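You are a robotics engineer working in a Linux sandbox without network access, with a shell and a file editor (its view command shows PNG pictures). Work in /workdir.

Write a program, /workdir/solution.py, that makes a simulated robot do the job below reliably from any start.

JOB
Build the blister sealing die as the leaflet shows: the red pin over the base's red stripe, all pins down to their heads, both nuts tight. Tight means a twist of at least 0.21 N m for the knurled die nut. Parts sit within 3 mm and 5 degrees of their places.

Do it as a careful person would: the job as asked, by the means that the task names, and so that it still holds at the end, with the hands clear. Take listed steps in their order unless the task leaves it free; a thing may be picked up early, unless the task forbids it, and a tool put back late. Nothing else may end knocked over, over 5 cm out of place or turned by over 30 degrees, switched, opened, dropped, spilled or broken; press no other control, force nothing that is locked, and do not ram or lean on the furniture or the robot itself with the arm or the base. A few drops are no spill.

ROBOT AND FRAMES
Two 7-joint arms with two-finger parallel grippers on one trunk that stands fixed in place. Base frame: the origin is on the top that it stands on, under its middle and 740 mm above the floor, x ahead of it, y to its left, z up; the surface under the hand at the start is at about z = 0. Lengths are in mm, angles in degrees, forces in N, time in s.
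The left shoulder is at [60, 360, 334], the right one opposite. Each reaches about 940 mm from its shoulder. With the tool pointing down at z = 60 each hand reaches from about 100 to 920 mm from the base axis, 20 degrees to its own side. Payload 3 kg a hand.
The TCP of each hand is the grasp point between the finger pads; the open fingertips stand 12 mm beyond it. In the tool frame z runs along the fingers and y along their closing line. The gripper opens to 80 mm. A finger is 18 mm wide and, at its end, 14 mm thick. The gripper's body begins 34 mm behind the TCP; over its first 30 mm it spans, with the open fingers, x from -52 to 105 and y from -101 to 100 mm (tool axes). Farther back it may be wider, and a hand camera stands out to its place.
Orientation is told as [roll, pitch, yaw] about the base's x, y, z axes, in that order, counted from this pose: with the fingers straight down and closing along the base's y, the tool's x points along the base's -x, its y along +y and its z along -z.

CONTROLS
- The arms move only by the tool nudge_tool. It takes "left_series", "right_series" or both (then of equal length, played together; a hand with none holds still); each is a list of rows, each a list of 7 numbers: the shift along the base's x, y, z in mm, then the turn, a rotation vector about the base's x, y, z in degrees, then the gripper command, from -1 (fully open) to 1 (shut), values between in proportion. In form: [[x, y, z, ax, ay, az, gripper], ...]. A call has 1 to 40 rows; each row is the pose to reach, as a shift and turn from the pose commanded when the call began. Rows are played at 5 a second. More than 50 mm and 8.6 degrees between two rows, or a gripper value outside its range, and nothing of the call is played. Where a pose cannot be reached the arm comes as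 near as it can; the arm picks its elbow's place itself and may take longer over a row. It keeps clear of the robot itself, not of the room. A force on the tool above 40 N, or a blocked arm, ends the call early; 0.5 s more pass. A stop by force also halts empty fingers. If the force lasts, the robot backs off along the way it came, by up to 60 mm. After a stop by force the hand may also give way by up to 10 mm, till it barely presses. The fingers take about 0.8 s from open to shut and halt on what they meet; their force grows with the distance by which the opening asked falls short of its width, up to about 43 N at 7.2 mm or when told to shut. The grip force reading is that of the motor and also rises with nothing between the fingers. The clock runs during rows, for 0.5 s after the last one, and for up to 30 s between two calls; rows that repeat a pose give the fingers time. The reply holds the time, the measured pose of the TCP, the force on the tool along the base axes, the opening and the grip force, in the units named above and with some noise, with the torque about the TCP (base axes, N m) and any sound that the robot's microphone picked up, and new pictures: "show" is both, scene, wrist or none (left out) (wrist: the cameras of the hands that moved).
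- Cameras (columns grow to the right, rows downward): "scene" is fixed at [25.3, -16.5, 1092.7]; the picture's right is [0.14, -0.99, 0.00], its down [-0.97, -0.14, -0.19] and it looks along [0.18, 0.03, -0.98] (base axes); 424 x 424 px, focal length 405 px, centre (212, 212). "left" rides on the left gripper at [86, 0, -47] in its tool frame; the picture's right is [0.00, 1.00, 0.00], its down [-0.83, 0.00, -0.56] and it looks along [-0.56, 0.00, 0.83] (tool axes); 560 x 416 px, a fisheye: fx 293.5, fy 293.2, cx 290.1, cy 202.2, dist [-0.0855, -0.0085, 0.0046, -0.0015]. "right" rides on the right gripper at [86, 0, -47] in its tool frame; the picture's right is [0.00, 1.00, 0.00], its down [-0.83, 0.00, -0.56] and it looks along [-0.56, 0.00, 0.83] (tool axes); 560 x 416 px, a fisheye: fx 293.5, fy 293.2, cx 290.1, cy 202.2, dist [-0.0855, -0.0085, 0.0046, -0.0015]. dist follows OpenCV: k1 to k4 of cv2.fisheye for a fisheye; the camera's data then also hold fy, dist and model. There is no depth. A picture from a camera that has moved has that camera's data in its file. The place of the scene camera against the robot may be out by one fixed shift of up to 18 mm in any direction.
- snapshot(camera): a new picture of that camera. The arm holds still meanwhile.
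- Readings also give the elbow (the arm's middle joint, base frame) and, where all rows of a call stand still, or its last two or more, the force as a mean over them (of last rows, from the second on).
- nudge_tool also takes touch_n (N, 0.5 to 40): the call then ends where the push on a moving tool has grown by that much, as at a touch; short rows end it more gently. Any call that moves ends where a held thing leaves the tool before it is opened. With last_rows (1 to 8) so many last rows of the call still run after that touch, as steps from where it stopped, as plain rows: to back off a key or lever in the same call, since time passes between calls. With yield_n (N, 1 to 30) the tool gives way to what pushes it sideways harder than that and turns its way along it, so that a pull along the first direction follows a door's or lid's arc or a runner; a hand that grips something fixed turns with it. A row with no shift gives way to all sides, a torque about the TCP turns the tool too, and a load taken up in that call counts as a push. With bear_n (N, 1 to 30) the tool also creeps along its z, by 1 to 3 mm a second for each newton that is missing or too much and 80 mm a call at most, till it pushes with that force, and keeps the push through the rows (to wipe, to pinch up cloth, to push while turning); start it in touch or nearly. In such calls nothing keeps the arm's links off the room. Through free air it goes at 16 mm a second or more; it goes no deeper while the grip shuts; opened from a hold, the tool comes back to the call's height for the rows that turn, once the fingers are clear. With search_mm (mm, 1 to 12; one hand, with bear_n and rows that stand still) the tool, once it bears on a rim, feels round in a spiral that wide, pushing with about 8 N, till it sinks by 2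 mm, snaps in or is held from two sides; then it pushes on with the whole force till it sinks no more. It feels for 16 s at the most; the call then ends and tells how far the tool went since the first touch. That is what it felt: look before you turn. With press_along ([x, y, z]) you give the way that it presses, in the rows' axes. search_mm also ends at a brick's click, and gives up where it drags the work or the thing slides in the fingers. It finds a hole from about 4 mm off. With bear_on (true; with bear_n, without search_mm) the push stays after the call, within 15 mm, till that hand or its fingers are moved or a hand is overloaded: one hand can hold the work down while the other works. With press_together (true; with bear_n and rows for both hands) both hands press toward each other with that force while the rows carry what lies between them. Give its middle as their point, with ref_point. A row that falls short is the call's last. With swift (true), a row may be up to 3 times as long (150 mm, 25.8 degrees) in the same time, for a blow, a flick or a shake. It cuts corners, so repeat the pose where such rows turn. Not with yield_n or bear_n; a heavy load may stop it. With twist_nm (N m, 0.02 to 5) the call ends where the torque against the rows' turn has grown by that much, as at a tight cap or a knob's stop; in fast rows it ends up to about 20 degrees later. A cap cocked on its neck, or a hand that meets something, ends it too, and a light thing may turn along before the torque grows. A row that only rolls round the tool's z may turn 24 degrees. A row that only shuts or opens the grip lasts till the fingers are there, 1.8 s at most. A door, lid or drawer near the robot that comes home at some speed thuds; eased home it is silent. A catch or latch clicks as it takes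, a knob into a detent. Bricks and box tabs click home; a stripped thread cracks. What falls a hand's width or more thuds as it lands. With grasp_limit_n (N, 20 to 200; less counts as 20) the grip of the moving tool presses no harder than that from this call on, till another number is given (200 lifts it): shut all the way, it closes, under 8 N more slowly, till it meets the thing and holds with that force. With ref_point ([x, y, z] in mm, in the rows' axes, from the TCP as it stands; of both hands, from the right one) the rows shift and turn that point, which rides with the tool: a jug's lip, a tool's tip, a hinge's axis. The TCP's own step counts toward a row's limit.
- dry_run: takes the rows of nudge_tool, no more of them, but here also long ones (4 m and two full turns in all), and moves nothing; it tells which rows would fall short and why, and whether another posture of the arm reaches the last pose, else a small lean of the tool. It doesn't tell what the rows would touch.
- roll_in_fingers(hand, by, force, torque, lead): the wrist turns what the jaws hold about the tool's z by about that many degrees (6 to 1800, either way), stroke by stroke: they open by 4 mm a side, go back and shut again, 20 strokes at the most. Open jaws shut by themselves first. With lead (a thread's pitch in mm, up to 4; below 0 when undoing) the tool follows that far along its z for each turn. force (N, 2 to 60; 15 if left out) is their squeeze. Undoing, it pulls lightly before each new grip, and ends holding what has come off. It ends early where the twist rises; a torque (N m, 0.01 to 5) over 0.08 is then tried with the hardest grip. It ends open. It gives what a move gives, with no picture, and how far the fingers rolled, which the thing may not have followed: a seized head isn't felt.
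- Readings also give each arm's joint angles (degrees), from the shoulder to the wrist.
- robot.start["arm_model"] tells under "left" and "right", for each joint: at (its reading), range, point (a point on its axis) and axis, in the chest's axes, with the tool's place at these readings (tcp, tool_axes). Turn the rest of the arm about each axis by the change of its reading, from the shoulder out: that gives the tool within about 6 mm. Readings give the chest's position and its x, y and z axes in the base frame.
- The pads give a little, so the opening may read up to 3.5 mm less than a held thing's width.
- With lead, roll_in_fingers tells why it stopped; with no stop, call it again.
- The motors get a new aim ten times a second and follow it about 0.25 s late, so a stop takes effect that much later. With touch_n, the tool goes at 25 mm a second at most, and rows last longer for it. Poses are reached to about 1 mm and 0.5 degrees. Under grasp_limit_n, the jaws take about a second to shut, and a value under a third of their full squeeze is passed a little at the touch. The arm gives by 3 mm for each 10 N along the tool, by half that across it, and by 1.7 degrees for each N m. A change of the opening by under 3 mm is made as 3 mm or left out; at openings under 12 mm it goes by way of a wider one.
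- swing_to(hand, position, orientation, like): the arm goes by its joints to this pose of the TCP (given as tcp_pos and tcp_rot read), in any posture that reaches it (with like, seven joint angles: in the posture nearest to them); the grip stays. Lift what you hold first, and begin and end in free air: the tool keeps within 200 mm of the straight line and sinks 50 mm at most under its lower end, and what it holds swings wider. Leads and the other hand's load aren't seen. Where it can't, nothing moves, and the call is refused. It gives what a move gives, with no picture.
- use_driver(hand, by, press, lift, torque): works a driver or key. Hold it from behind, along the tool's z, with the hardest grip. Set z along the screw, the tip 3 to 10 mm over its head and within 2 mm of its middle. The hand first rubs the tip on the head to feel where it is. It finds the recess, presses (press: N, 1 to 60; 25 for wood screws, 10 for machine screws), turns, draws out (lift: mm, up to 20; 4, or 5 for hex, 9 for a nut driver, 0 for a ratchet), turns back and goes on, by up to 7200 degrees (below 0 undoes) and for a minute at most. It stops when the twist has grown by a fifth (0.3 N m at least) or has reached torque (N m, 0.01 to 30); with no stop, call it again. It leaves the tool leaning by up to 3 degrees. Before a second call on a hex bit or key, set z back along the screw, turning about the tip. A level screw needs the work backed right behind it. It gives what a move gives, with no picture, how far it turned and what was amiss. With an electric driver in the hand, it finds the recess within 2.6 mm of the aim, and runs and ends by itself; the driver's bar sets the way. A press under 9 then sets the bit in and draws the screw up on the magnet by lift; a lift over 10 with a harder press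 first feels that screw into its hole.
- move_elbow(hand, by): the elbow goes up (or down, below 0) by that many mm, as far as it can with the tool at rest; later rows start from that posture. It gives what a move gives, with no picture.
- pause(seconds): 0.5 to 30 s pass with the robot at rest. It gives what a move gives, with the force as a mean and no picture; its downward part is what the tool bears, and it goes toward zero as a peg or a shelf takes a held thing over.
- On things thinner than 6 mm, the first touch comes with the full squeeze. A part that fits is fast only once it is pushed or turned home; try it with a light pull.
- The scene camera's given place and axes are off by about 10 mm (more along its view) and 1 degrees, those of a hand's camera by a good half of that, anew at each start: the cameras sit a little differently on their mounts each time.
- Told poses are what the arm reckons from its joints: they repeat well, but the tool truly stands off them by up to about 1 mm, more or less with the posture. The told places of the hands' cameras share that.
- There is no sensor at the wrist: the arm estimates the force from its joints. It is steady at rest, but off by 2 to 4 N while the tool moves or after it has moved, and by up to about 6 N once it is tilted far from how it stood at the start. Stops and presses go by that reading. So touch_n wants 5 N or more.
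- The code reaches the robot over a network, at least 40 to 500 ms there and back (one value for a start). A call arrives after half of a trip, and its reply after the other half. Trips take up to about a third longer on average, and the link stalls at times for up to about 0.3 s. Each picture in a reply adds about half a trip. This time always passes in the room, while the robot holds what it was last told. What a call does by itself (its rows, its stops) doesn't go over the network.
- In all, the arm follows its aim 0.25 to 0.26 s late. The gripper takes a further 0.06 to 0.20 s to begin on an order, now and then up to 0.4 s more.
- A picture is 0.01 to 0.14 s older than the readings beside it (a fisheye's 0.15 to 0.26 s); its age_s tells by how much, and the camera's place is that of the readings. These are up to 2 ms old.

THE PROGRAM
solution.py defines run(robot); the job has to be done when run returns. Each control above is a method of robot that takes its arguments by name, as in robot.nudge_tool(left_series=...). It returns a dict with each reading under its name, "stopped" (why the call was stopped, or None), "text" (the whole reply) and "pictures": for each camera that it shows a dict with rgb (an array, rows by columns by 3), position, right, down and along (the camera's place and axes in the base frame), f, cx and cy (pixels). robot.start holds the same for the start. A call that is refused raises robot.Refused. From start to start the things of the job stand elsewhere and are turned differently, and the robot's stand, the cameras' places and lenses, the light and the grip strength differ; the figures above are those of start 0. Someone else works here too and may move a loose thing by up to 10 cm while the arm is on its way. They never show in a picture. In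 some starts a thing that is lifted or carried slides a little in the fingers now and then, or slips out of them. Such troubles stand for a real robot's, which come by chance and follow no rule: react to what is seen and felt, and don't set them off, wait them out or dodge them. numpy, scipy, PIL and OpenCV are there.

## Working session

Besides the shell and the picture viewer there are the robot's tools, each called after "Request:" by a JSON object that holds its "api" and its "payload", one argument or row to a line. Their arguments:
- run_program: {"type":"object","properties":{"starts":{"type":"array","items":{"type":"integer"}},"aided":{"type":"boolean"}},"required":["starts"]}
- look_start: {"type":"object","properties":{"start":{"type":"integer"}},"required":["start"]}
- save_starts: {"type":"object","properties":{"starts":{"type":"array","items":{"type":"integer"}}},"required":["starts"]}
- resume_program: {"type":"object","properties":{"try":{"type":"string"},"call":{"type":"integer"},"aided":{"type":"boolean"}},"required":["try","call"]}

Start 0 reads:
time: 0.0
left_tcp_pos: [632.7, 267.2, 272.7]
left_tcp_rot: [0.0, 0.0, -0.1]
left_wrist_force: [0.0, 0.0, 0.0]
left_ft_torque: [0.0, 0.0, 0.0]
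left_grip_width: 80.2
left_gripper_force: 0.0
left_joint angles: [4.9, 9.0, 4.5, 116.2, -0.8, 54.8, 9.7]
left_elbow: [189.0, 341.9, 633.0]
right_tcp_pos: [606.3, -269.1, 325.7]
right_tcp_rot: [0.0, 0.0, 0.0]
right_wrist_force: [0.0, 0.0, 0.0]
right_ft_torque: [0.0, 0.0, 0.0]
right_grip_width: 80.2
right_gripper_force: 0.1
right_joint angles: [5.2, 1.5, 4.3, 117.7, -0.1, 60.9, 9.5]
right_elbow: [148.8, -346.1, 648.2]
chest position: [0.1, -0.0, 334.0]
chest axes: [[1.0, -0.0002, 0.0], [0.0002, 1.0, 0.0], [0.0, 0.0, 1.0]]
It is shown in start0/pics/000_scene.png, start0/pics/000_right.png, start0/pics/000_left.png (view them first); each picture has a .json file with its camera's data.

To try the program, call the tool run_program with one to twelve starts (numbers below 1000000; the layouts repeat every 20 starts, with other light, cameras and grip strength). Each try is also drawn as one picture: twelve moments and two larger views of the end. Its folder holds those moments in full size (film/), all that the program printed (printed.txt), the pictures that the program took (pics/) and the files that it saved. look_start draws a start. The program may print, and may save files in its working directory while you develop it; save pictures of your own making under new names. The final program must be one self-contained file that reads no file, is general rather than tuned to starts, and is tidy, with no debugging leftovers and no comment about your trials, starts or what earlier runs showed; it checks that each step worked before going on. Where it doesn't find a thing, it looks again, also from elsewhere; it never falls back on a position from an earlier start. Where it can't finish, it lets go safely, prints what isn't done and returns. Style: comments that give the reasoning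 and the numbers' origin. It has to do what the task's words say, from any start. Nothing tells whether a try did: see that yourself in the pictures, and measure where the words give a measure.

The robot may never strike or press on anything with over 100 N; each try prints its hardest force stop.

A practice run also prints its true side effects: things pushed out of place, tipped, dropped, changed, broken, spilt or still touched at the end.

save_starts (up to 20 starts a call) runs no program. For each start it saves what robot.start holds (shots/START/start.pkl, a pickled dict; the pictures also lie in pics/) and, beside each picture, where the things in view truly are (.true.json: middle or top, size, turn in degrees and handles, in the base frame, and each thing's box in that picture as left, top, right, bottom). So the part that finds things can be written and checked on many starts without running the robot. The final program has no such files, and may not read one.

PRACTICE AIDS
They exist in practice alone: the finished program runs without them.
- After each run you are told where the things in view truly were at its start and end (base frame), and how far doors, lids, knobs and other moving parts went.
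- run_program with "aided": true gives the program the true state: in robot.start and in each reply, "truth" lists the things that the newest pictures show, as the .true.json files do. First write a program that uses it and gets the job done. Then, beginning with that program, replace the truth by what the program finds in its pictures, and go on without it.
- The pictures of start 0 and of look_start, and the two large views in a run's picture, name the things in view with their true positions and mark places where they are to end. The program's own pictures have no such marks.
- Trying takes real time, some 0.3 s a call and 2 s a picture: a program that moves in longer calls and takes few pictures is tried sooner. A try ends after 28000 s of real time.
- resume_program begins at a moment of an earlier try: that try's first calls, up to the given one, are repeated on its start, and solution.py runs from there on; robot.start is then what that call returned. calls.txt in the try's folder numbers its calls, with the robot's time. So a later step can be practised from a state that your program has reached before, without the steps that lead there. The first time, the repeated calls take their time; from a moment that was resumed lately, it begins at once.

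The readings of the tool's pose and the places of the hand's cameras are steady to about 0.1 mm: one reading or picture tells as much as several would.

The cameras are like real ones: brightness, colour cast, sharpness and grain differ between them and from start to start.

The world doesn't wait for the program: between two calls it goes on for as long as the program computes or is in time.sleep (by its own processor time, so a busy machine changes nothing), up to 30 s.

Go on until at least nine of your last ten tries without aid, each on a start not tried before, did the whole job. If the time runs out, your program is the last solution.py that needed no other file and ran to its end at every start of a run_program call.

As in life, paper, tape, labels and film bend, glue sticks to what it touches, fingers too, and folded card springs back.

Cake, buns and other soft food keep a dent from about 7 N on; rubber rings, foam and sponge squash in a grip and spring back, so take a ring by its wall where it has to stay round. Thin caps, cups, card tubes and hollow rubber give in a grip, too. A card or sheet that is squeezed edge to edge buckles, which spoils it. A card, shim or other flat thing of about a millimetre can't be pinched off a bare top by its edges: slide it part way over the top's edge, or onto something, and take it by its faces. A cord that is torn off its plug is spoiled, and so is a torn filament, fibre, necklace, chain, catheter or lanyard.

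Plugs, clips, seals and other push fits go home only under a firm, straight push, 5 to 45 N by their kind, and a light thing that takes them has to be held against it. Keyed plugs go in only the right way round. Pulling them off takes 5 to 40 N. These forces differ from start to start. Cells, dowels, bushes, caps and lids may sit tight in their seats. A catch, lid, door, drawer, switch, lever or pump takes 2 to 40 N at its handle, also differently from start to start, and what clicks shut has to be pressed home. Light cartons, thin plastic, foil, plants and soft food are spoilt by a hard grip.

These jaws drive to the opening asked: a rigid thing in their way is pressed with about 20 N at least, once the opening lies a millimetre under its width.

```bash
cd /workdir; ls -laR . | head -100; cat start0/pics/*.json
```

```text
.:
total 16
drwxr-xr-x  4 agent agent 4096 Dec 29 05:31 .
drwxr-xr-x 22 root  root  4096 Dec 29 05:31 ..
drwxr-xr-x  2 agent agent 4096 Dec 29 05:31 pics
drwxr-xr-x  3 agent agent 4096 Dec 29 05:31 start0

./pics:
total 8
drwxr-xr-x 2 agent agent 4096 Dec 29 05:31 .
drwxr-xr-x 4 agent agent 4096 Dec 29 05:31 ..

./start0:
total 12
drwxr-xr-x 3 agent agent 4096 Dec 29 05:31 .
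drwxr-xr-x 4 agent agent 4096 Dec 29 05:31 ..
drwxr-xr-x 2 agent agent 4096 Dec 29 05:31 pics

./start0/pics:
total 980
drwxr-xr-x 2 agent agent   4096 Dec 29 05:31 .
drwxr-xr-x 3 agent agent   4096 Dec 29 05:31 ..
-rw-r--r-- 1 agent agent    270 Jan  1  1970 000_left.json
-rw-r--r-- 1 agent agent 342928 Jan  1  1970 000_left.png
-rw-r--r-- 1 agent agent    269 Jan  1  1970 000_right.json
-rw-r--r-- 1 agent agent 333859 Jan  1  1970 000_right.png
-rw-r--r-- 1 agent agent    193 Jan  1  1970 000_scene.json
-rw-r--r-- 1 agent agent 302216 Jan  1  1970 000_scene.png
{"position": [546.3, 267.1, 321.2], "right": [0.0007, 1.0, 0.0009], "down": [0.8263, -0.0011, 0.5632], "along": [0.5632, 0.0004, -0.8263], "f": 293.5, "cx": 290.1, "cy": 202.2, "fy": 293.2, "dist": [-0.0855, -0.0085, 0.0046, -0.0015], "model": "fisheye", "age_s": 0.209}{"position": [520.4, -269.1, 373.5], "right": [-0.0008, 1.0, 0.0013], "down": [0.8269, -0.0, 0.5623], "along": [0.5623, 0.0015, -0.8269], "f": 293.5, "cx": 290.1, "cy": 202.2, "fy": 293.2, "dist": [-0.0855, -0.0085, 0.0046, -0.0015], "model": "fisheye", "age_s": 0.196}{"position": [25.3, -16.5, 1092.7], "right": [0.1403, -0.9901, 0.0], "down": [-0.9729, -0.1378, -0.1856], "along": [0.1838, 0.026, -0.9826], "f": 405.1, "cx": 212.0, "cy": 212.0, "age_s": 0.09}
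```

View /workdir/start0/pics/000_scene.png

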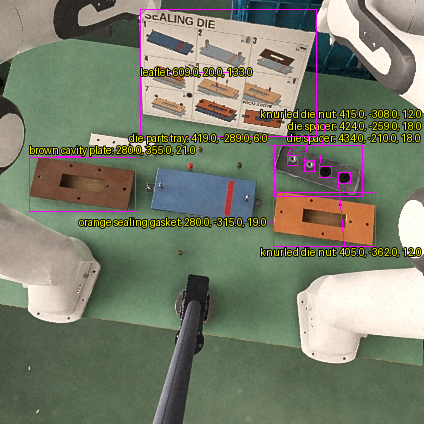

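View /workdir/start0/pics/000_right.png

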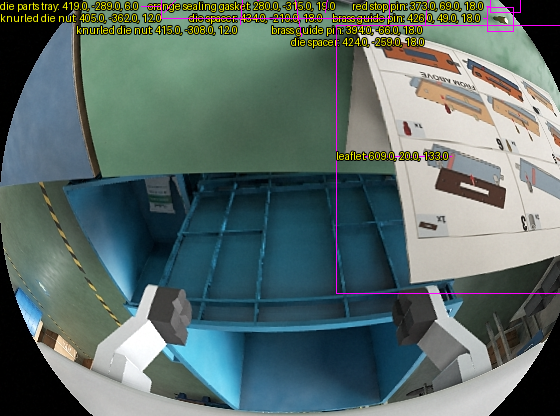

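View /workdir/start0/pics/000_left.png

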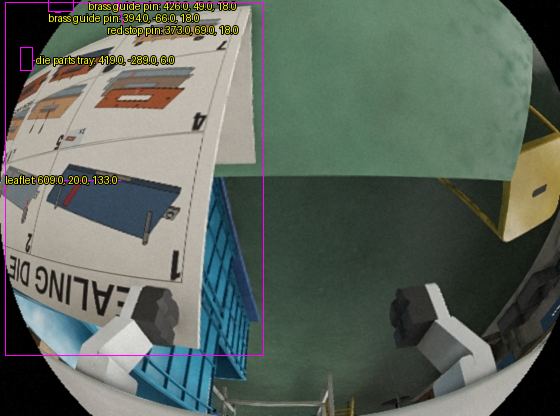

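Request:
{"api": "save_starts", "payload": {
  "starts": [0,1,2,3,4,5,6,7,8,9,10,11,12,13,14,15,16,17,18,19]
}}

```text
shots/0: start.pkl, pics/000_scene.true.json, pics/000_right.true.json, pics/000_left.true.json
shots/1: start.pkl, pics/000_scene.true.json, pics/000_right.true.json, pics/000_left.true.json
shots/2: start.pkl, pics/000_scene.true.json, pics/000_right.true.json, pics/000_left.true.json
shots/3: start.pkl, pics/000_scene.true.json, pics/000_right.true.json, pics/000_left.true.json
shots/4: start.pkl, pics/000_scene.true.json, pics/000_right.true.json, pics/000_left.true.json
shots/5: start.pkl, pics/000_scene.true.json, pics/000_right.true.json, pics/000_left.true.json
shots/6: start.pkl, pics/000_scene.true.json, pics/000_right.true.json, pics/000_left.true.json
shots/7: start.pkl, pics/000_scene.true.json, pics/000_right.true.json, pics/000_left.true.json
shots/8: start.pkl, pics/000_scene.true.json, pics/000_right.true.json, pics/000_left.true.json
shots/9: start.pkl, pics/000_scene.true.json, pics/000_right.true.json, pics/000_left.true.json
shots/10: start.pkl, pics/000_scene.true.json, pics/000_right.true.json, pics/000_left.true.json
shots/11: start.pkl, pics/000_scene.true.json, pics/000_right.true.json, pics/000_left.true.json
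shots/12: start.pkl, pics/000_scene.true.json, pics/000_right.true.json, pics/000_left.true.json
shots/13: start.pkl, pics/000_scene.true.json, pics/000_right.true.json, pics/000_left.true.json
shots/14: start.pkl, pics/000_scene.true.json, pics/000_right.true.json, pics/000_left.true.json
shots/15: start.pkl, pics/000_scene.true.json, pics/000_right.true.json, pics/000_left.true.json
shots/16: start.pkl, pics/000_scene.true.json, pics/000_right.true.json, pics/000_left.true.json
shots/17: start.pkl, pics/000_scene.true.json, pics/000_right.true.json, pics/000_left.true.json
shots/18: start.pkl, pics/000_scene.true.json, pics/000_right.true.json, pics/000_left.true.json
shots/19: start.pkl, pics/000_scene.true.json, pics/000_right.true.json, pics/000_left.true.json
```

Request:
{"api": "look_start", "payload": {
  "start": 1
}}

```text
time: 0.0
left_tcp_pos: [652.3, 178.6, 325.4]
left_tcp_rot: [0.0, 0.0, 0.0]
left_wrist_force: [0.0, 0.0, 0.0]
left_ft_torque: [0.0, 0.0, 0.0]
left_grip_width: 79.9
left_gripper_force: 0.0
left_joint angles: [12.7, 12.6, 4.6, 103.1, -1.1, 64.3, 17.7]
left_elbow: [204.0, 321.1, 624.0]
right_tcp_pos: [524.6, -365.3, 296.8]
right_tcp_rot: [0.1, -0.1, -0.1]
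right_wrist_force: [0.0, 0.0, 0.0]
right_ft_torque: [0.0, 0.0, 0.0]
right_grip_width: 79.9
right_gripper_force: 0.1
right_joint angles: [-0.6, -11.8, 0.0, 137.4, 0.1, 54.3, -0.6]
right_elbow: [75.9, -359.9, 659.9]
chest position: [-0.0, -0.1, 334.1]
chest axes: [[1.0, -0.0002, 0.0], [0.0002, 1.0, 0.0], [0.0, 0.0, 1.0]]
pictures: runs/002_start1/pics/000_scene.png, runs/002_start1/pics/000_right.png, runs/002_start1/pics/000_left.png
```

```bash
cd /workdir; ls -R shots/0 runs; cat shots/0/pics/000_scene.true.json; echo; cat shots/1/pics/000_scene.true.json; python3 -c "
import pickle
d=pickle.load(open('shots/0/start.pkl','rb'))
for k,v in d.items():
    if k!='pictures': print(k, v)
print({k:{kk:(vv if kk!='rgb' else vv.shape) for kk,vv in v.items()} for k,v in d['pictures'].items()})
"; nproc; free -g; python3 -c "import cv2,scipy,numpy;print(cv2.__version__,scipy.__version__,numpy.__version__)"; pip list 2>/dev/null
```

```text
runs:
002_start1

runs/002_start1:
pics

runs/002_start1/pics:
000_left.json
000_left.png
000_right.json
000_right.png
000_scene.json
000_scene.png

shots/0:
pics
start.pkl

shots/0/pics:
000_left.json
000_left.png
000_left.true.json
000_right.json
000_right.png
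000_right.true.json
000_scene.json
000_scene.png
000_scene.true.json
{"time_s": 0.0, "things": [{"name": "brown cavity plate", "centre": [280.0, 355.0, 21.0], "size": [270.0, 112.0, 10.0], "yaw": -90.0, "tilt": 0, "foot_top_z": [16.0, 26.0], "box": [29, 157, 135, 211]}, {"name": "orange sealing gasket", "centre": [280.0, -315.0, 19.0], "size": [270.0, 112.0, 5.0], "yaw": -90.0, "tilt": 0, "foot_top_z": [16.0, 21.0], "box": [273, 192, 375, 246]}, {"name": "brass guide pin", "centre": [426.0, 49.0, 18.0], "size": [12.0, 12.0, 36.0], "yaw": -117.0, "tilt": 0, "foot_top_z": [0.0, 36.0]}, {"name": "brass guide pin", "centre": [394.0, -66.0, 18.0], "size": [12.0, 12.0, 36.0], "yaw": -75.0, "tilt": 0, "foot_top_z": [0.0, 36.0]}, {"name": "red stop pin", "centre": [373.0, 69.0, 18.0], "size": [12.0, 12.0, 36.0], "yaw": 126.0, "tilt": 0, "foot_top_z": [0.0, 36.0]}, {"name": "die spacer", "centre": [434.0, -210.0, 18.0], "size": [21.0, 21.0, 28.0], "yaw": -101.0, "tilt": 0, "foot_top_z": [4.0, 32.0], "box": [287, 155, 297, 165]}, {"name": "die spacer", "centre": [424.0, -259.0, 18.0], "size": [21.0, 21.0, 28.0], "yaw": -101.0, "tilt": 0, "foot_top_z": [4.0, 32.0], "box": [304, 160, 314, 171]}, {"name": "knurled die nut", "centre": [415.0, -308.0, 12.0], "size": [29.0, 29.0, 16.0], "yaw": -101.0, "tilt": 0, "foot_top_z": [4.0, 20.0], "box": [319, 166, 331, 177]}, {"name": "knurled die nut", "centre": [405.0, -362.0, 12.0], "size": [29.0, 29.0, 16.0], "yaw": -101.0, "tilt": 0, "foot_top_z": [4.0, 20.0], "box": [338, 172, 350, 183]}, {"name": "leaflet", "centre": [609.0, 20.0, 133.0], "size": [420.0, 193.0, 265.0], "yaw": -91.0, "tilt": 0, "foot_top_z": [0.0, 265.0], "box": [140, 9, 316, 136]}, {"name": "die parts tray", "centre": [419.0, -289.0, 6.0], "size": [240.0, 80.0, 12.0], "yaw":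 -101.0, "tilt": 0, "foot_top_z": [0.0, 12.0], "box": [274, 145, 362, 196]}]}
{"time_s": 0.0, "things": [{"name": "brown cavity plate", "centre": [230.0, 255.0, 21.0], "size": [270.0, 112.0, 10.0], "yaw": -90.0, "tilt": 0, "foot_top_z": [16.0, 26.0], "box": [80, 158, 114, 201]}, {"name": "orange sealing gasket", "centre": [230.0, -415.0, 19.0], "size": [270.0, 112.0, 5.0], "yaw": -90.0, "tilt": 0, "foot_top_z": [16.0, 21.0], "box": [119, 274, 272, 412]}, {"name": "brass guide pin", "centre": [312.0, 81.0, 18.0], "size": [12.0, 12.0, 36.0], "yaw": 118.0, "tilt": 0, "foot_top_z": [0.0, 36.0], "box": [127, 190, 133, 205]}, {"name": "brass guide pin", "centre": [202.0, 96.0, 18.0], "size": [12.0, 12.0, 36.0], "yaw": -62.0, "tilt": 0, "foot_top_z": [0.0, 36.0], "box": [80, 196, 83, 212]}, {"name": "brass guide pin", "centre": [419.0, 45.0, 18.0], "size": [12.0, 12.0, 36.0], "yaw": -99.0, "tilt": 0, "foot_top_z": [0.0, 36.0], "box": [177, 187, 182, 202]}, {"name": "red stop pin", "centre": [424.0, 233.0, 18.0], "size": [12.0, 12.0, 36.0], "yaw": 54.0, "tilt": 0, "foot_top_z": [0.0, 36.0], "box": [150, 162, 155, 176]}, {"name": "die spacer", "centre": [371.0, -213.0, 18.0], "size": [21.0, 21.0, 28.0], "yaw": -91.0, "tilt": 0, "foot_top_z": [4.0, 32.0], "box": [206, 238, 218, 257]}, {"name": "die spacer", "centre": [370.0, -263.0, 18.0], "size": [21.0, 21.0, 28.0], "yaw": -91.0, "tilt": 0, "foot_top_z": [4.0, 32.0], "box": [218, 249, 230, 269]}, {"name": "knurled die nut", "centre": [370.0, -313.0, 12.0], "size": [29.0, 29.0, 16.0], "yaw": -91.0, "tilt": 0, "foot_top_z": [4.0, 20.0], "box": [229, 267, 247, 283]}, {"name": "knurled die nut", "centre": [369.0, -368.0, 12.0], "size": [29.0, 29.0, 16.0], "yaw": -91.0, "tilt": 0, "foot_top_z": [4.0, 20.0], "box": [245, 283, 264, 300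]}, {"name": "die parts tray", "centre": [370.0, -293.0, 6.0], "size": [240.0, 80.0, 12.0], "yaw": -91.0, "tilt": 0, "foot_top_z": [0.0, 12.0], "box": [185, 238, 288, 318]}, {"name": "leaflet", "centre": [550.0, -53.0, 133.0], "size": [420.0, 193.0, 265.0], "yaw": -90.0, "tilt": 0, "foot_top_z": [0.0, 265.0], "box": [176, 71, 345, 257]}]}stopped None
text time: 0.0
left_tcp_pos: [632.7, 267.2, 272.7]
left_tcp_rot: [0.0, 0.0, -0.1]
left_wrist_force: [0.0, 0.0, 0.0]
left_ft_torque: [0.0, 0.0, 0.0]
left_grip_width: 80.2
left_gripper_force: 0.0
left_joint angles: [4.9, 9.0, 4.5, 116.2, -0.8, 54.8, 9.7]
left_elbow: [189.0, 341.9, 633.0]
right_tcp_pos: [606.3, -269.1, 325.7]
right_tcp_rot: [0.0, 0.0, 0.0]
right_wrist_force: [0.0, 0.0, 0.0]
right_ft_torque: [0.0, 0.0, 0.0]
right_grip_width: 80.2
right_gripper_force: 0.1
right_joint angles: [5.2, 1.5, 4.3, 117.7, -0.1, 60.9, 9.5]
right_elbow: [148.8, -346.1, 648.2]
chest position: [0.1, -0.0, 334.0]
chest axes: [[1.0, -0.0002, 0.0], [0.0002, 1.0, 0.0], [0.0, 0.0, 1.0]]
time 0.0
left_tcp_pos [632.7, 267.2, 272.7]
left_tcp_rot [0.0, 0.0, -0.1]
left_wrist_force [0.0, 0.0, 0.0]
left_ft_torque [0.0, 0.0, 0.0]
left_grip_width 80.2
left_gripper_force 0.0
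left_joint angles [4.9, 9.0, 4.5, 116.2, -0.8, 54.8, 9.7]
left_elbow [189.0, 341.9, 633.0]
right_tcp_pos [606.3, -269.1, 325.7]
right_tcp_rot [0.0, 0.0, 0.0]
right_wrist_force [0.0, 0.0, 0.0]
right_ft_torque [0.0, 0.0, 0.0]
right_grip_width 80.2
right_gripper_force 0.1
right_joint angles [5.2, 1.5, 4.3, 117.7, -0.1, 60.9, 9.5]
right_elbow [148.8, -346.1, 648.2]
chest position [0.1, -0.0, 334.0]
chest axes [[1.0, -0.0002, 0.0], [0.0002, 1.0, 0.0], [0.0, 0.0, 1.0]]
arm_model {'left': {'at': [4.88, 8.95, 4.46, 116.25, -0.81, 54.82, 9.68], 'range': [[-164.0, 164.0], [-99.0, 99.0], [-164.0, 164.0], [6.0, 174.0], [-164.0, 164.0], [-33.0, 179.0], [-209.0, 119.0]], 'point': [[60.0, 360.0, 0.0], [60.0, 360.0, 0.0], [109.0, 355.8, 312.2], [189.4, 342.5, 299.4], [545.8, 282.3, 145.6], [545.8, 282.3, 145.6], [632.5, 267.4, 38.6]], 'axis': [[0.0, 0.0, -1.0], [0.085, 0.9964, 0.0], [-0.155, 0.0132, -0.9878], [0.1614, 0.9868, -0.0121], [-0.8056, 0.1388, 0.576], [0.1694, 0.9855, -0.0006], [0.0, 0.0006, 1.0]], 'slides': [False, False, False, False, False, False, False], 'tcp': [632.5, 267.3, -61.4], 'tool_axes': [[-1.0, 0.0013, 0.0], [0.0013, 1.0, -0.0006], [0.0, -0.0006, -1.0]]}, 'right': {'at': [5.22, 1.46, 4.26, 117.68, -0.14, 60.89, 9.54], 'range': [[-164.0, 164.0], [-99.0, 99.0], [-164.0, 164.0], [6.0, 174.0], [-164.0, 164.0], [-33.0, 179.0], [-209.0, 119.0]], 'point': [[60.0, -360.0, 0.0], [60.0, -360.0, 0.0], [68.0, -359.3, 315.9], [149.4, -345.7, 313.8], [519.8, -283.6, 198.9], [519.8, -283.6, 198.9], [606.5, -269.0, 91.8]], 'axis': [[0.0, 0.0, 1.0], [-0.091, 0.9959, 0.0], [0.0254, 0.0023, 0.9997], [-0.1647, 0.9863, 0.0019], [0.8613, 0.1448, -0.487], [-0.1659, 0.9861, -0.0002], [-0.0005, -0.0003, -1.0]], 'slides': [False, False, False, False, False, False, False], 'tcp': [606.5, -269.1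, -8.2], 'tool_axes': [[-1.0, -0.0001, 0.0005], [-0.0001, 1.0, -0.0003], [-0.0005, -0.0003, -1.0]]}}
{'scene': {'position': array([  25.3,  -16.5, 1092.7]), 'right': array([ 0.1403, -0.9901,  0.    ]), 'down': array([-0.9729, -0.1378, -0.1856]), 'along': array([ 0.1838,  0.026 , -0.9826]), 'f': 405.1, 'cx': 212.0, 'cy': 212.0, 'age_s': 0.09, 'rgb': (424, 424, 3)}, 'right': {'position': array([ 520.4, -269.1,  373.5]), 'right': array([-8.0e-04,  1.0e+00,  1.3e-03]), 'down': array([ 0.8269, -0.    ,  0.5623]), 'along': array([ 0.5623,  0.0015, -0.8269]), 'f': 293.5, 'cx': 290.1, 'cy': 202.2, 'fy': 293.2, 'dist': array([-0.0855, -0.0085,  0.0046, -0.0015]), 'model': 'fisheye', 'age_s': 0.196, 'rgb': (416, 560, 3)}, 'left': {'position': array([546.3, 267.1, 321.2]), 'right': array([7.e-04, 1.e+00, 9.e-04]), 'down': array([ 0.8263, -0.0011,  0.5632]), 'along': array([ 5.632e-01,  4.000e-04, -8.263e-01]), 'f': 293.5, 'cx': 290.1, 'cy': 202.2, 'fy': 293.2, 'dist': array([-0.0855, -0.0085,  0.0046, -0.0015]), 'model': 'fisheye', 'age_s': 0.209, 'rgb': (416, 560, 3)}}
2
               total        used        free      shared  buff/cache   available
Mem:               3           0           3           0           0           3
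Swap:              0           0           0
4.12.0 1.16.1 2.3.5
```

```bash
cd /workdir; mkdir -p v; python3 -c "
from PIL import Image
import pickle
for g in range(0,20,4):
    W=Image.new('RGB',(1696,1200))
    for i in range(4):
        d=pickle.load(open(f'shots/{g+i}/start.pkl','rb'))
        im=Image.fromarray(d['pictures']['scene']['rgb']).crop((0,0,424,300)).resize((848,600),Image.LANCZOS)
        W.paste(im,((i%2)*848,(i//2)*600))
    W.save(f'v/scenes{g}.png')
"
```

```text
(no output)
```

View /workdir/v/scenes0.png

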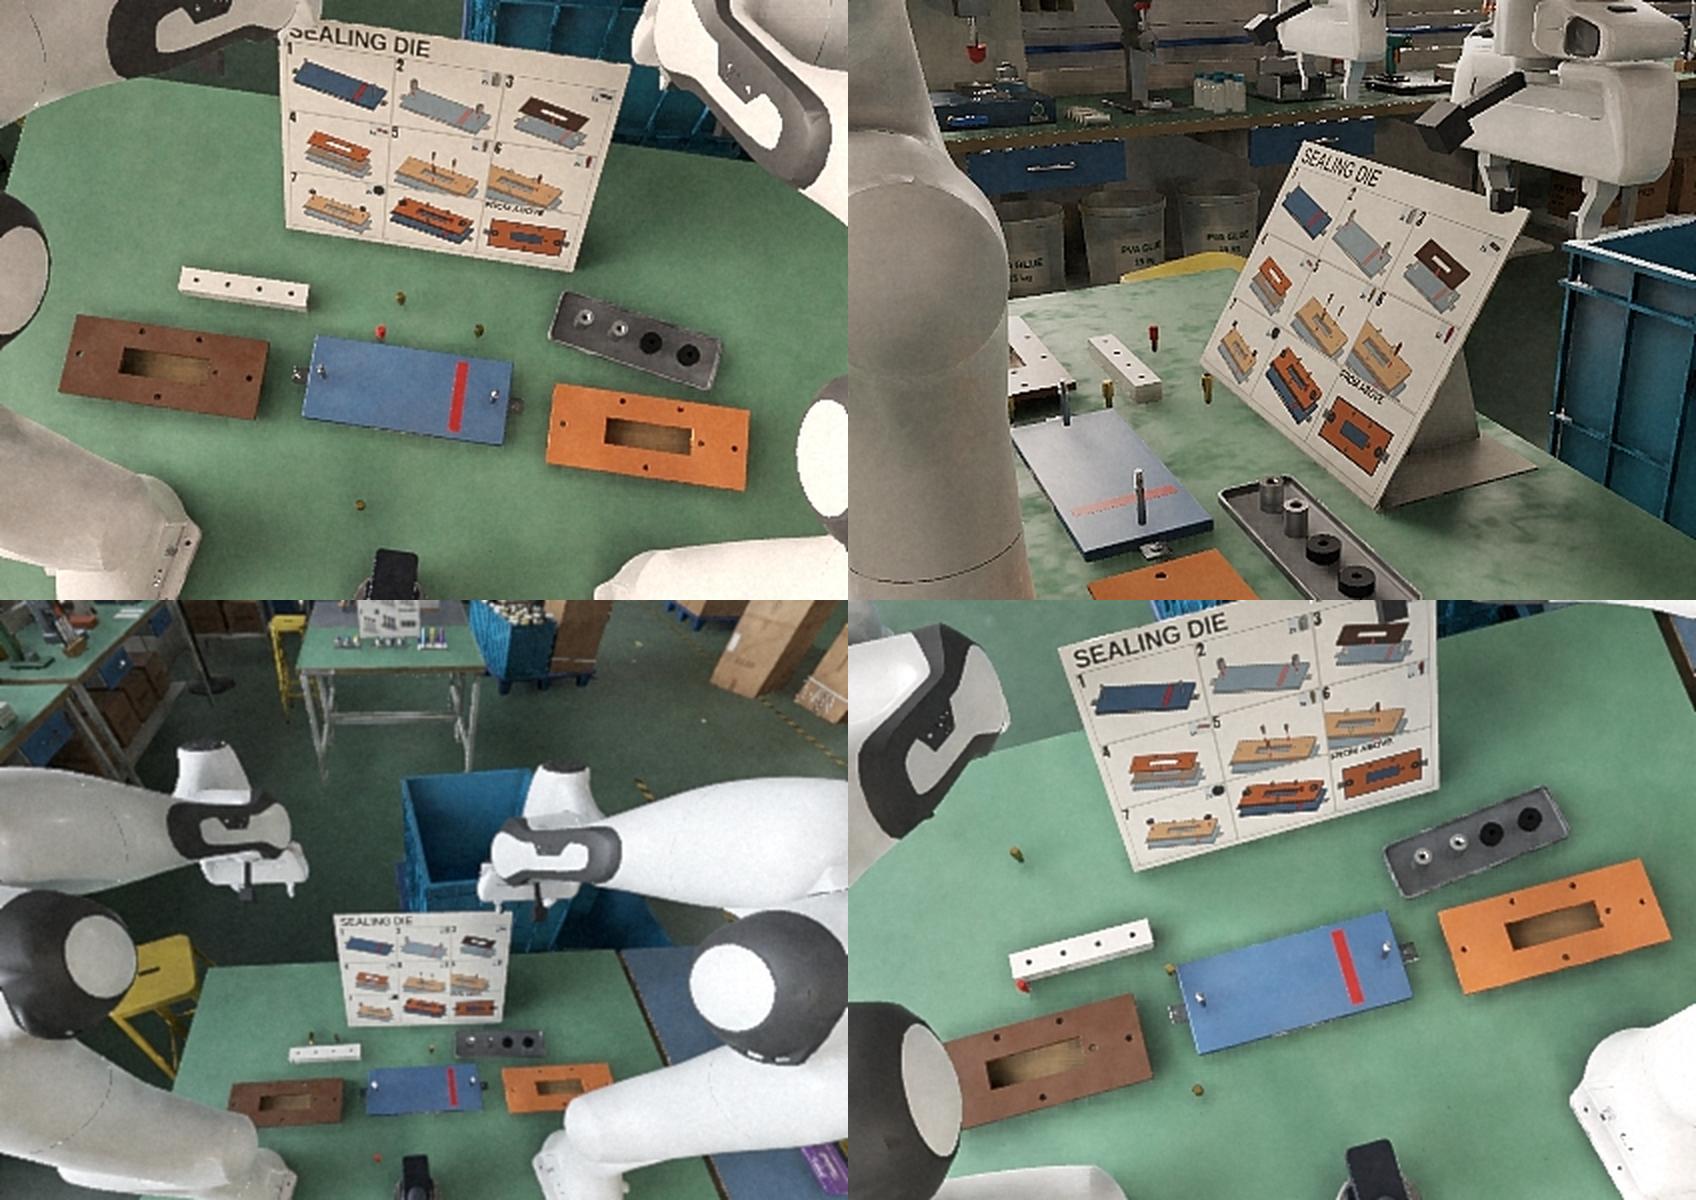

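View /workdir/v/scenes4.png

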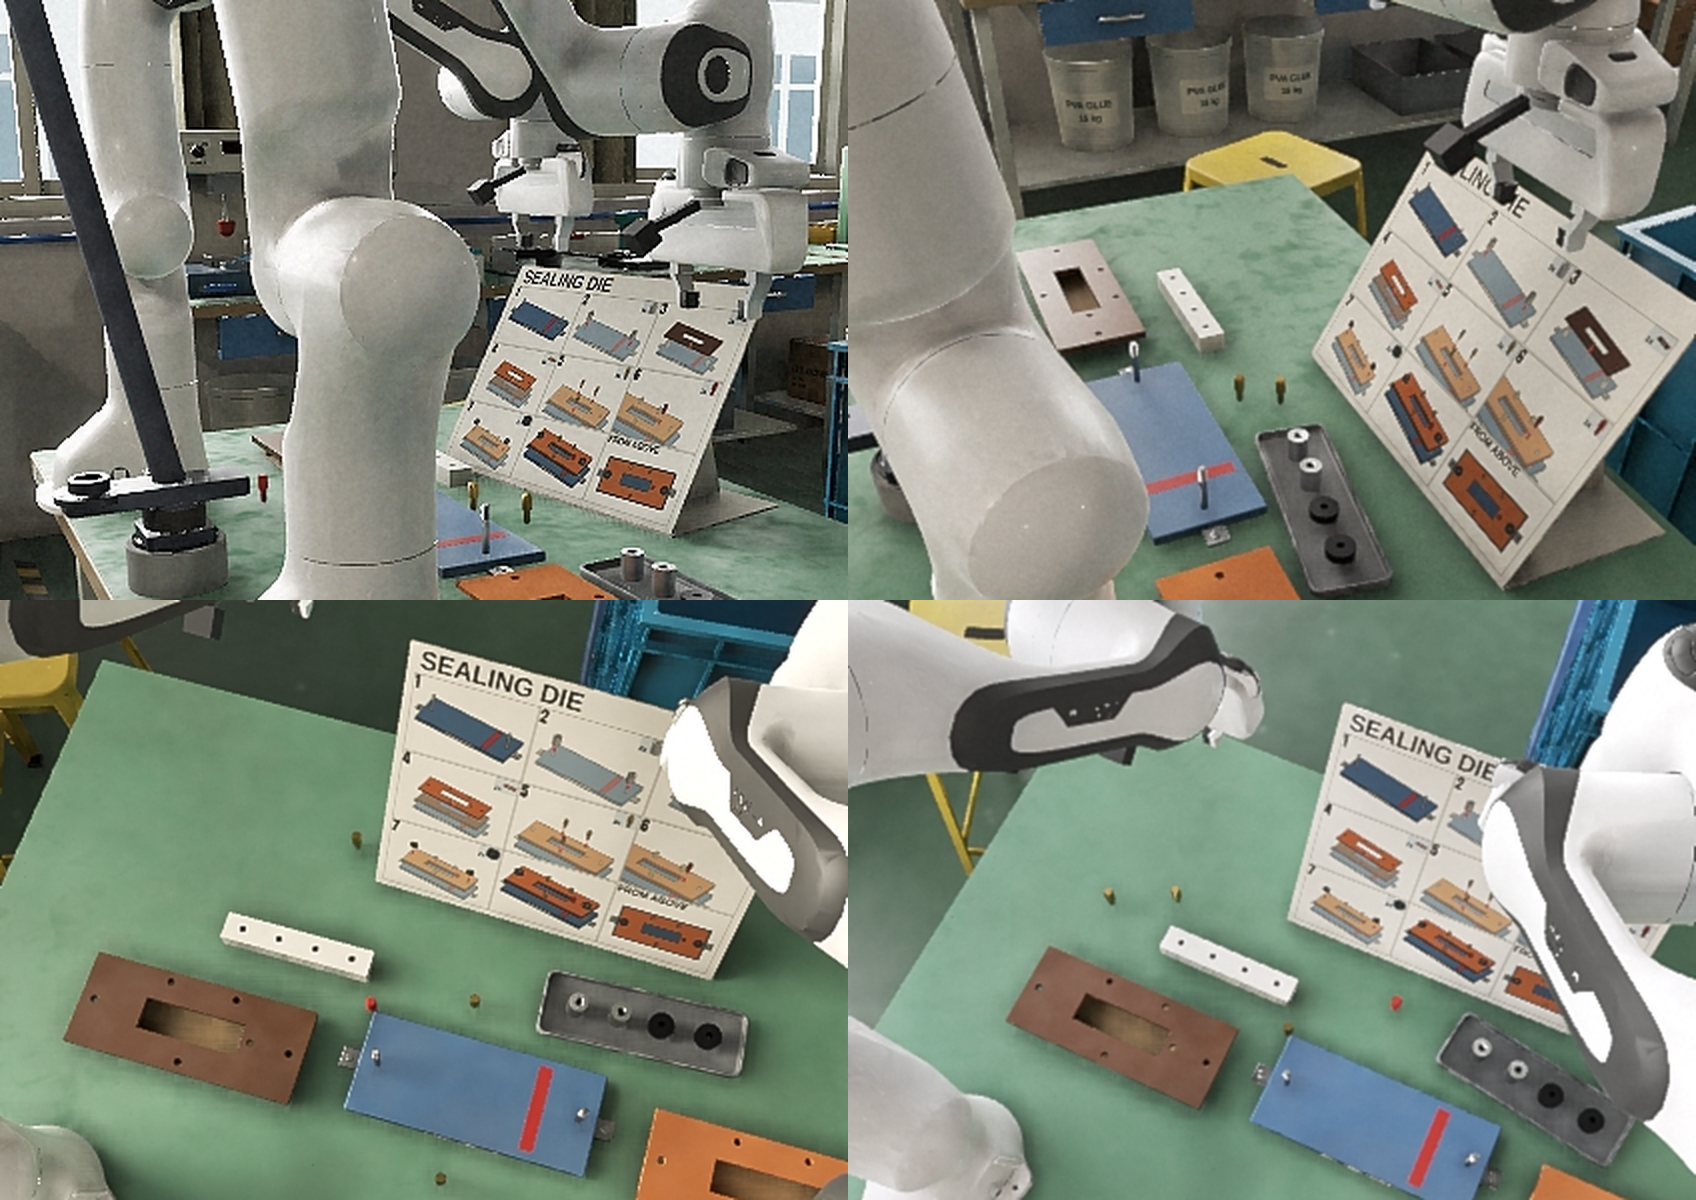

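View /workdir/v/scenes8.png

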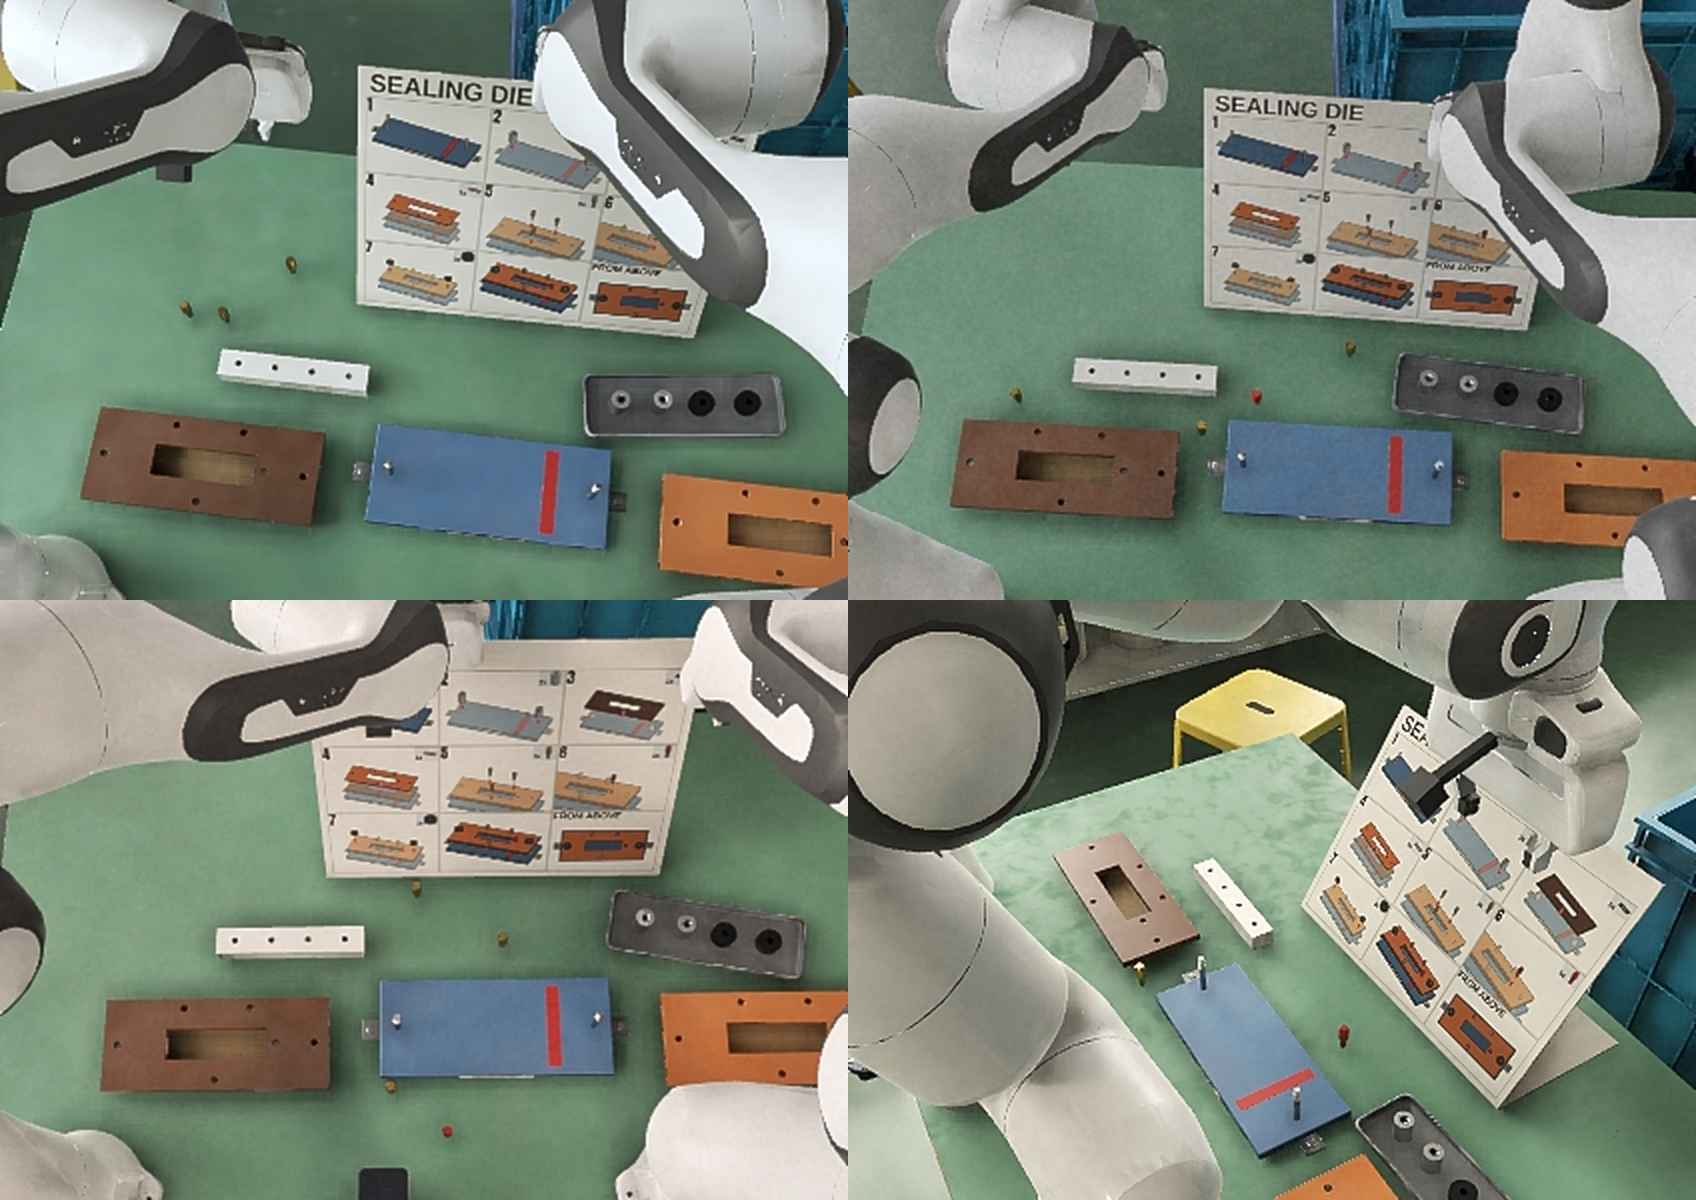

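```bash
cd /workdir; python3 -c "
import json,pickle
for s in range(20):
    th={}
    for c in ['scene','left','right']:
        for t in json.load(open(f'shots/{s}/pics/000_{c}.true.json'))['things']:
            th[(t['name'],tuple(t['centre']))]=t
    d=pickle.load(open(f'shots/{s}/start.pkl','rb'))
    sc=d['pictures']['scene']
    print(s,'cam',sc['position'],sc['f'],sc['rgb'].shape,'L',d['left_tcp_pos'],'R',d['right_tcp_pos'], 'chest', d['chest position'], d['arm_model']['left']['point'][0], d['pictures']['left']['rgb'].shape)
    print('    ','; '.join(f\"{k[0].split()[0][:3]}{k[0].split()[-1][:4]} {int(k[1][0])},{int(k[1][1])},{int(k[1][2])} y{int(t['yaw'])}\" + (f' tilt{t[\"tilt\"]}' if t['tilt'] else '') for k,t in sorted(th.items())))
"
```

```text
0 cam [  25.3  -16.5 1092.7] 405.1 (424, 424, 3) L [632.7, 267.2, 272.7] R [606.3, -269.1, 325.7] chest [0.1, -0.0, 334.0] [60.0, 360.0, 0.0] (416, 560, 3)
     brapin 394,-66,18 y-75; brapin 426,49,18 y-117; broplat 280,355,21 y-90; dietray 419,-289,6 y-101; diespac 424,-259,18 y-101; diespac 434,-210,18 y-101; knunut 405,-362,12 y-101; knunut 415,-308,12 y-101; lealeaf 609,20,133 y-91; oragask 280,-315,19 y-90; redpin 373,69,18 y126
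1 cam [  10.8 -926.1  461.6] 506.2 (424, 424, 3) L [652.3, 178.6, 325.4] R [524.6, -365.3, 296.8] chest [-0.0, -0.1, 334.1] [60.0, 360.0, 0.0] (416, 560, 3)
     brapin 202,96,18 y-62; brapin 312,81,18 y118; brapin 419,45,18 y-99; broplat 230,255,21 y-90; dietray 370,-293,6 y-91; diespac 370,-263,18 y-91; diespac 371,-213,18 y-91; knunut 369,-368,12 y-91; knunut 370,-313,12 y-91; lealeaf 550,-53,133 y-90; oragask 230,-415,19 y-90; redpin 424,233,18 y54
2 cam [-76.6  -5.6 868.3] 186.4 (424, 424, 3) L [613.1, 298.3, 325.0] R [540.5, -262.7, 316.5] chest [-0.1, 0.0, 334.0] [60.0, 360.0, 0.0] (416, 560, 3)
     brapin 351,-56,18 y68; brapin 402,192,18 y-163; brapin 413,264,6 y-85 tilt90; broplat 230,305,21 y-90; dietray 364,-239,6 y-93; diespac 365,-209,18 y-93; diespac 368,-159,18 y-93; knunut 360,-314,12 y-93; knunut 363,-259,12 y-93; lealeaf 534,-47,133 y-92; oragask 230,-365,19 y-90
3 cam [   3.1  101.1 1069.4] 439.1 (424, 424, 3) L [560.5, 342.5, 268.9] R [635.5, -143.8, 280.2] chest [-0.1, 0.0, 334.1] [60.0, 360.0, 0.0] (416, 560, 3)
     brapin 351,166,18 y141; brapin 559,323,18 y179; broplat 280,355,21 y-90; dietray 419,-261,6 y-83; diespac 410,-181,18 y-83; diespac 416,-231,18 y-83; knunut 422,-281,12 y-83; knunut 428,-335,12 y-83; lealeaf 600,-27,133 y-89; oragask 280,-315,19 y-90; redpin 381,351,18 y-156
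4 cam [ -227.3 -1115.8   415.3] 582.5 (424, 424, 3) L [580.2, 265.0, 304.9] R [502.3, -205.8, 274.0] chest [0.2, -0.0, 334.1] [60.0, 360.0, 0.0] (416, 560, 3)
     brapin 375,75,18 y119; brapin 407,2,18 y-75; broplat 280,355,21 y-90; dietray 406,-291,6 y-89; diespac 405,-211,18 y-89; diespac 406,-261,18 y-89; knunut 407,-311,12 y-89; knunut 408,-366,12 y-89; lealeaf 572,106,133 y-78; oragask 280,-315,19 y-90; redpin 162,232,18 y31
5 cam [  53.8 -806.2  653.4] 462.3 (424, 424, 3) L [628.9, 298.0, 367.3] R [528.3, -227.6, 318.0] chest [0.0, 0.1, 334.1] [60.0, 360.0, 0.0] (416, 560, 3)
     brapin 353,19,18 y-147; brapin 395,-5,18 y-48; broplat 230,305,21 y-90; dietray 361,-181,6 y-99; diespac 366,-151,18 y-99; diespac 374,-102,18 y-99; knunut 349,-255,12 y-99; knunut 358,-200,12 y-99; lealeaf 565,-140,133 y-90; oragask 230,-365,19 y-90
6 cam [  71.5  -74.2 1089.1] 474.9 (424, 424, 3) L [627.7, 243.4, 339.4] R [576.9, -258.6, 283.0] chest [0.1, -0.1, 333.9] [60.0, 360.0, 0.0] (416, 560, 3)
     brapin 400,-50,18 y-110; brapin 560,143,18 y-119; broplat 280,255,21 y-90; dietray 434,-245,6 y-87; diespac 430,-165,18 y-87; diespac 432,-215,18 y-87; knunut 434,-265,12 y-87; knunut 437,-320,12 y-87; lealeaf 611,-104,133 y-92; oragask 280,-415,19 y-90; redpin 363,64,18 y89
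7 cam [  44.7  -88.3 1087.5] 457.5 (424, 424, 3) L [538.0, 279.0, 301.8] R [498.0, -158.1, 365.3] chest [0.1, -0.1, 334.0] [60.0, 360.0, 0.0] (416, 560, 3)
     brapin 361,64,18 y-33; brapin 430,352,18 y32; brapin 470,275,18 y118; broplat 280,255,21 y-90; dietray 423,-240,6 y-100; diespac 428,-210,18 y-100; diespac 436,-161,18 y-100; knunut 411,-314,12 y-100; knunut 420,-259,12 y-100; lealeaf 602,-78,133 y-89; oragask 280,-415,19 y-90; redpin 449,-44,18 y48
8 cam [ -20.6  -87.6 1079.8] 462.8 (424, 424, 3) L [498.6, 181.3, 312.3] R [495.8, -216.1, 368.5] chest [0.1, 0.0, 333.9] [60.0, 360.0, 0.0] (416, 560, 3)
     brapin 422,217,18 y-113; brapin 424,264,18 y42; brapin 499,146,18 y67; broplat 230,205,21 y-90; dietray 377,-352,6 y-83; diespac 367,-272,18 y-83; diespac 373,-322,18 y-83; knunut 380,-372,12 y-83; knunut 387,-426,12 y-83; lealeaf 561,-150,133 y-89; oragask 230,-465,19 y-90; redpin 106,-177,18 y-4
9 cam [-124.1  -38.2 1395.3] 582.5 (424, 424, 3) L [587.1, 228.4, 323.5] R [515.0, -239.3, 366.7] chest [0.1, 0.0, 334.2] [60.0, 360.0, 0.0] (416, 560, 3)
     brapin 342,92,18 y-105; brapin 372,329,18 y120; brapin 460,-88,18 y-100; broplat 280,255,21 y-90; dietray 415,-266,6 y-95; diespac 418,-237,18 y-95; diespac 422,-187,18 y-95; knunut 409,-341,12 y-95; knunut 414,-286,12 y-95; lealeaf 608,-107,133 y-91; oragask 280,-415,19 y-90; redpin 388,27,18 y7
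10 cam [ -20.4  -54.4 1078.2] 465.7 (424, 424, 3) L [555.3, -8.1, 269.1] R [497.6, -391.7, 286.0] chest [-0.1, 0.1, 334.0] [60.0, 360.0, 0.0] (416, 560, 3)
     brapin 356,-141,18 y26; brapin 423,-36,18 y-83; broplat 230,205,21 y-90; dietray 365,-394,6 y-100; diespac 371,-364,18 y-100; diespac 380,-315,18 y-100; knunut 352,-468,12 y-100; knunut 362,-413,12 y-100; lealeaf 544,-133,133 y-90; oragask 230,-465,19 y-90
11 cam [   4.4 -745.1  817.9] 434.1 (424, 424, 3) L [620.9, 110.3, 365.0] R [483.9, -282.1, 359.3] chest [0.1, 0.0, 333.9] [60.0, 360.0, 0.0] (416, 560, 3)
     brapin 237,44,18 y-5; brapin 582,127,18 y82; broplat 280,205,21 y-90; dietray 399,-400,6 y-86; diespac 394,-320,18 y-86; diespac 397,-370,18 y-86; knunut 400,-420,12 y-86; knunut 404,-475,12 y-86; lealeaf 598,-133,133 y-88; oragask 280,-465,19 y-90; redpin 408,-177,18 y126
12 cam [  50.4 -852.6  734.8] 443.1 (424, 424, 3) L [553.5, 83.0, 353.2] R [450.1, -351.8, 273.5] chest [0.1, -0.0, 334.2] [60.0, 360.0, 0.0] (416, 560, 3)
     brapin 313,-58,16 y13 tilt37; brapin 406,-24,18 y-177; brapin 502,119,18 y-78; broplat 230,205,21 y-90; dietray 379,-300,6 y-93; diespac 380,-270,18 y-93; diespac 383,-220,18 y-93; knunut 375,-374,12 y-93; knunut 378,-319,12 y-93; lealeaf 565,-182,133 y-91; oragask 230,-465,19 y-90; redpin 464,144,18 y-153
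13 cam [ -67.6  -44.2 1065.4] 459.9 (424, 424, 3) L [551.2, -36.1, 316.7] R [473.2, -496.6, 373.0] chest [-0.2, -0.1, 333.9] [60.0, 360.0, 0.0] (416, 560, 3)
     brapin 161,-44,18 y82; brapin 392,-206,18 y141; brapin 409,89,18 y-36; broplat 230,205,21 y-90; dietray 357,-415,6 y-94; diespac 359,-385,18 y-94; diespac 363,-336,18 y-94; knunut 351,-490,12 y-94; knunut 355,-435,12 y-94; lealeaf 530,-152,133 y-87; oragask 230,-465,19 y-90; redpin 314,73,18 y-118
14 cam [  33.  -142.  1082.3] 432.7 (424, 424, 3) L [594.6, 127.8, 363.3] R [524.2, -317.4, 301.5] chest [0.1, -0.1, 333.8] [60.0, 360.0, 0.0] (416, 560, 3)
     brapin 478,-96,18 y8; brapin 492,200,18 y136; broplat 280,205,21 y-90; dietray 427,-414,6 y-87; diespac 422,-334,18 y-87; diespac 425,-384,18 y-87; knunut 428,-434,12 y-87; knunut 431,-489,12 y-87; lealeaf 604,-173,133 y-91; oragask 280,-465,19 y-90; redpin 425,-67,18 y72
15 cam [ -620.6 -1617.3  1580.8] 582.5 (424, 424, 3) L [570.5, 78.4, 336.6] R [501.1, -304.7, 347.8] chest [0.1, 0.2, 333.9] [60.0, 360.0, 0.0] (416, 560, 3)
     brapin 298,26,18 y-134; brapin 453,145,18 y-132; broplat 230,205,21 y-90; dietray 386,-426,6 y-90; diespac 386,-396,18 y-90; diespac 386,-346,18 y-90; knunut 386,-501,12 y-90; knunut 386,-446,12 y-90; lealeaf 566,-93,133 y-90; oragask 230,-465,19 y-90; redpin 420,51,18 y-11
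16 cam [ -26.8  -94.5 1077.8] 406.8 (424, 424, 3) L [476.5, 203.9, 371.6] R [514.5, -211.6, 356.4] chest [-0.0, -0.0, 334.0] [60.0, 360.0, 0.0] (416, 560, 3)
     brapin 240,114,18 y-122; brapin 393,-3,18 y-154; brapin 449,172,18 y114; broplat 280,305,21 y-90; dietray 417,-285,6 y-100; diespac 422,-255,18 y-100; diespac 431,-206,18 y-100; knunut 405,-359,12 y-100; knunut 414,-305,12 y-100; lealeaf 599,-30,133 y-90; oragask 280,-365,19 y-90; redpin 378,361,18 y19
17 cam [  24.2  109.8 1079. ] 449.3 (424, 424, 3) L [573.0, 371.7, 356.2] R [522.3, -98.9, 311.1] chest [0.0, -0.0, 334.1] [60.0, 360.0, 0.0] (416, 560, 3)
     brapin 235,94,18 y14; brapin 363,232,18 y-98; brapin 404,-44,18 y151; broplat 280,355,21 y-90; dietray 425,-239,6 y-79; diespac 410,-160,18 y-79; diespac 419,-210,18 y-79; knunut 429,-259,12 y-79; knunut 439,-313,12 y-79; lealeaf 606,4,133 y-89; oragask 280,-315,19 y-90
18 cam [  -2.  -104.  1059.6] 430.7 (424, 424, 3) L [688.8, 120.1, 365.6] R [428.5, -372.9, 353.0] chest [-0.2, -0.0, 333.9] [60.0, 360.0, 0.0] (416, 560, 3)
     brapin 369,23,18 y60; brapin 383,59,18 y-19; brapin 436,-152,18 y8; broplat 280,205,21 y-90; dietray 417,-399,6 y-87; diespac 413,-319,18 y-87; diespac 416,-369,18 y-87; knunut 418,-419,12 y-87; knunut 420,-474,12 y-87; lealeaf 604,-87,133 y-94; oragask 280,-465,19 y-90; redpin 377,-124,18 y1
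19 cam [ -199.4 -1414.   1077.7] 582.5 (424, 424, 3) L [539.9, 64.4, 315.6] R [594.3, -336.8, 367.2] chest [-0.0, -0.2, 333.9] [60.0, 360.0, 0.0] (416, 560, 3)
     brapin 235,-196,18 y-149; brapin 372,237,18 y15; broplat 280,255,21 y-90; dietray 400,-343,6 y-86; diespac 394,-263,18 y-86; diespac 398,-313,18 y-86; knunut 402,-363,12 y-86; knunut 406,-417,12 y-86; lealeaf 550,37,133 y-86; oragask 280,-415,19 y-90; redpin 388,-47,18 y42
```

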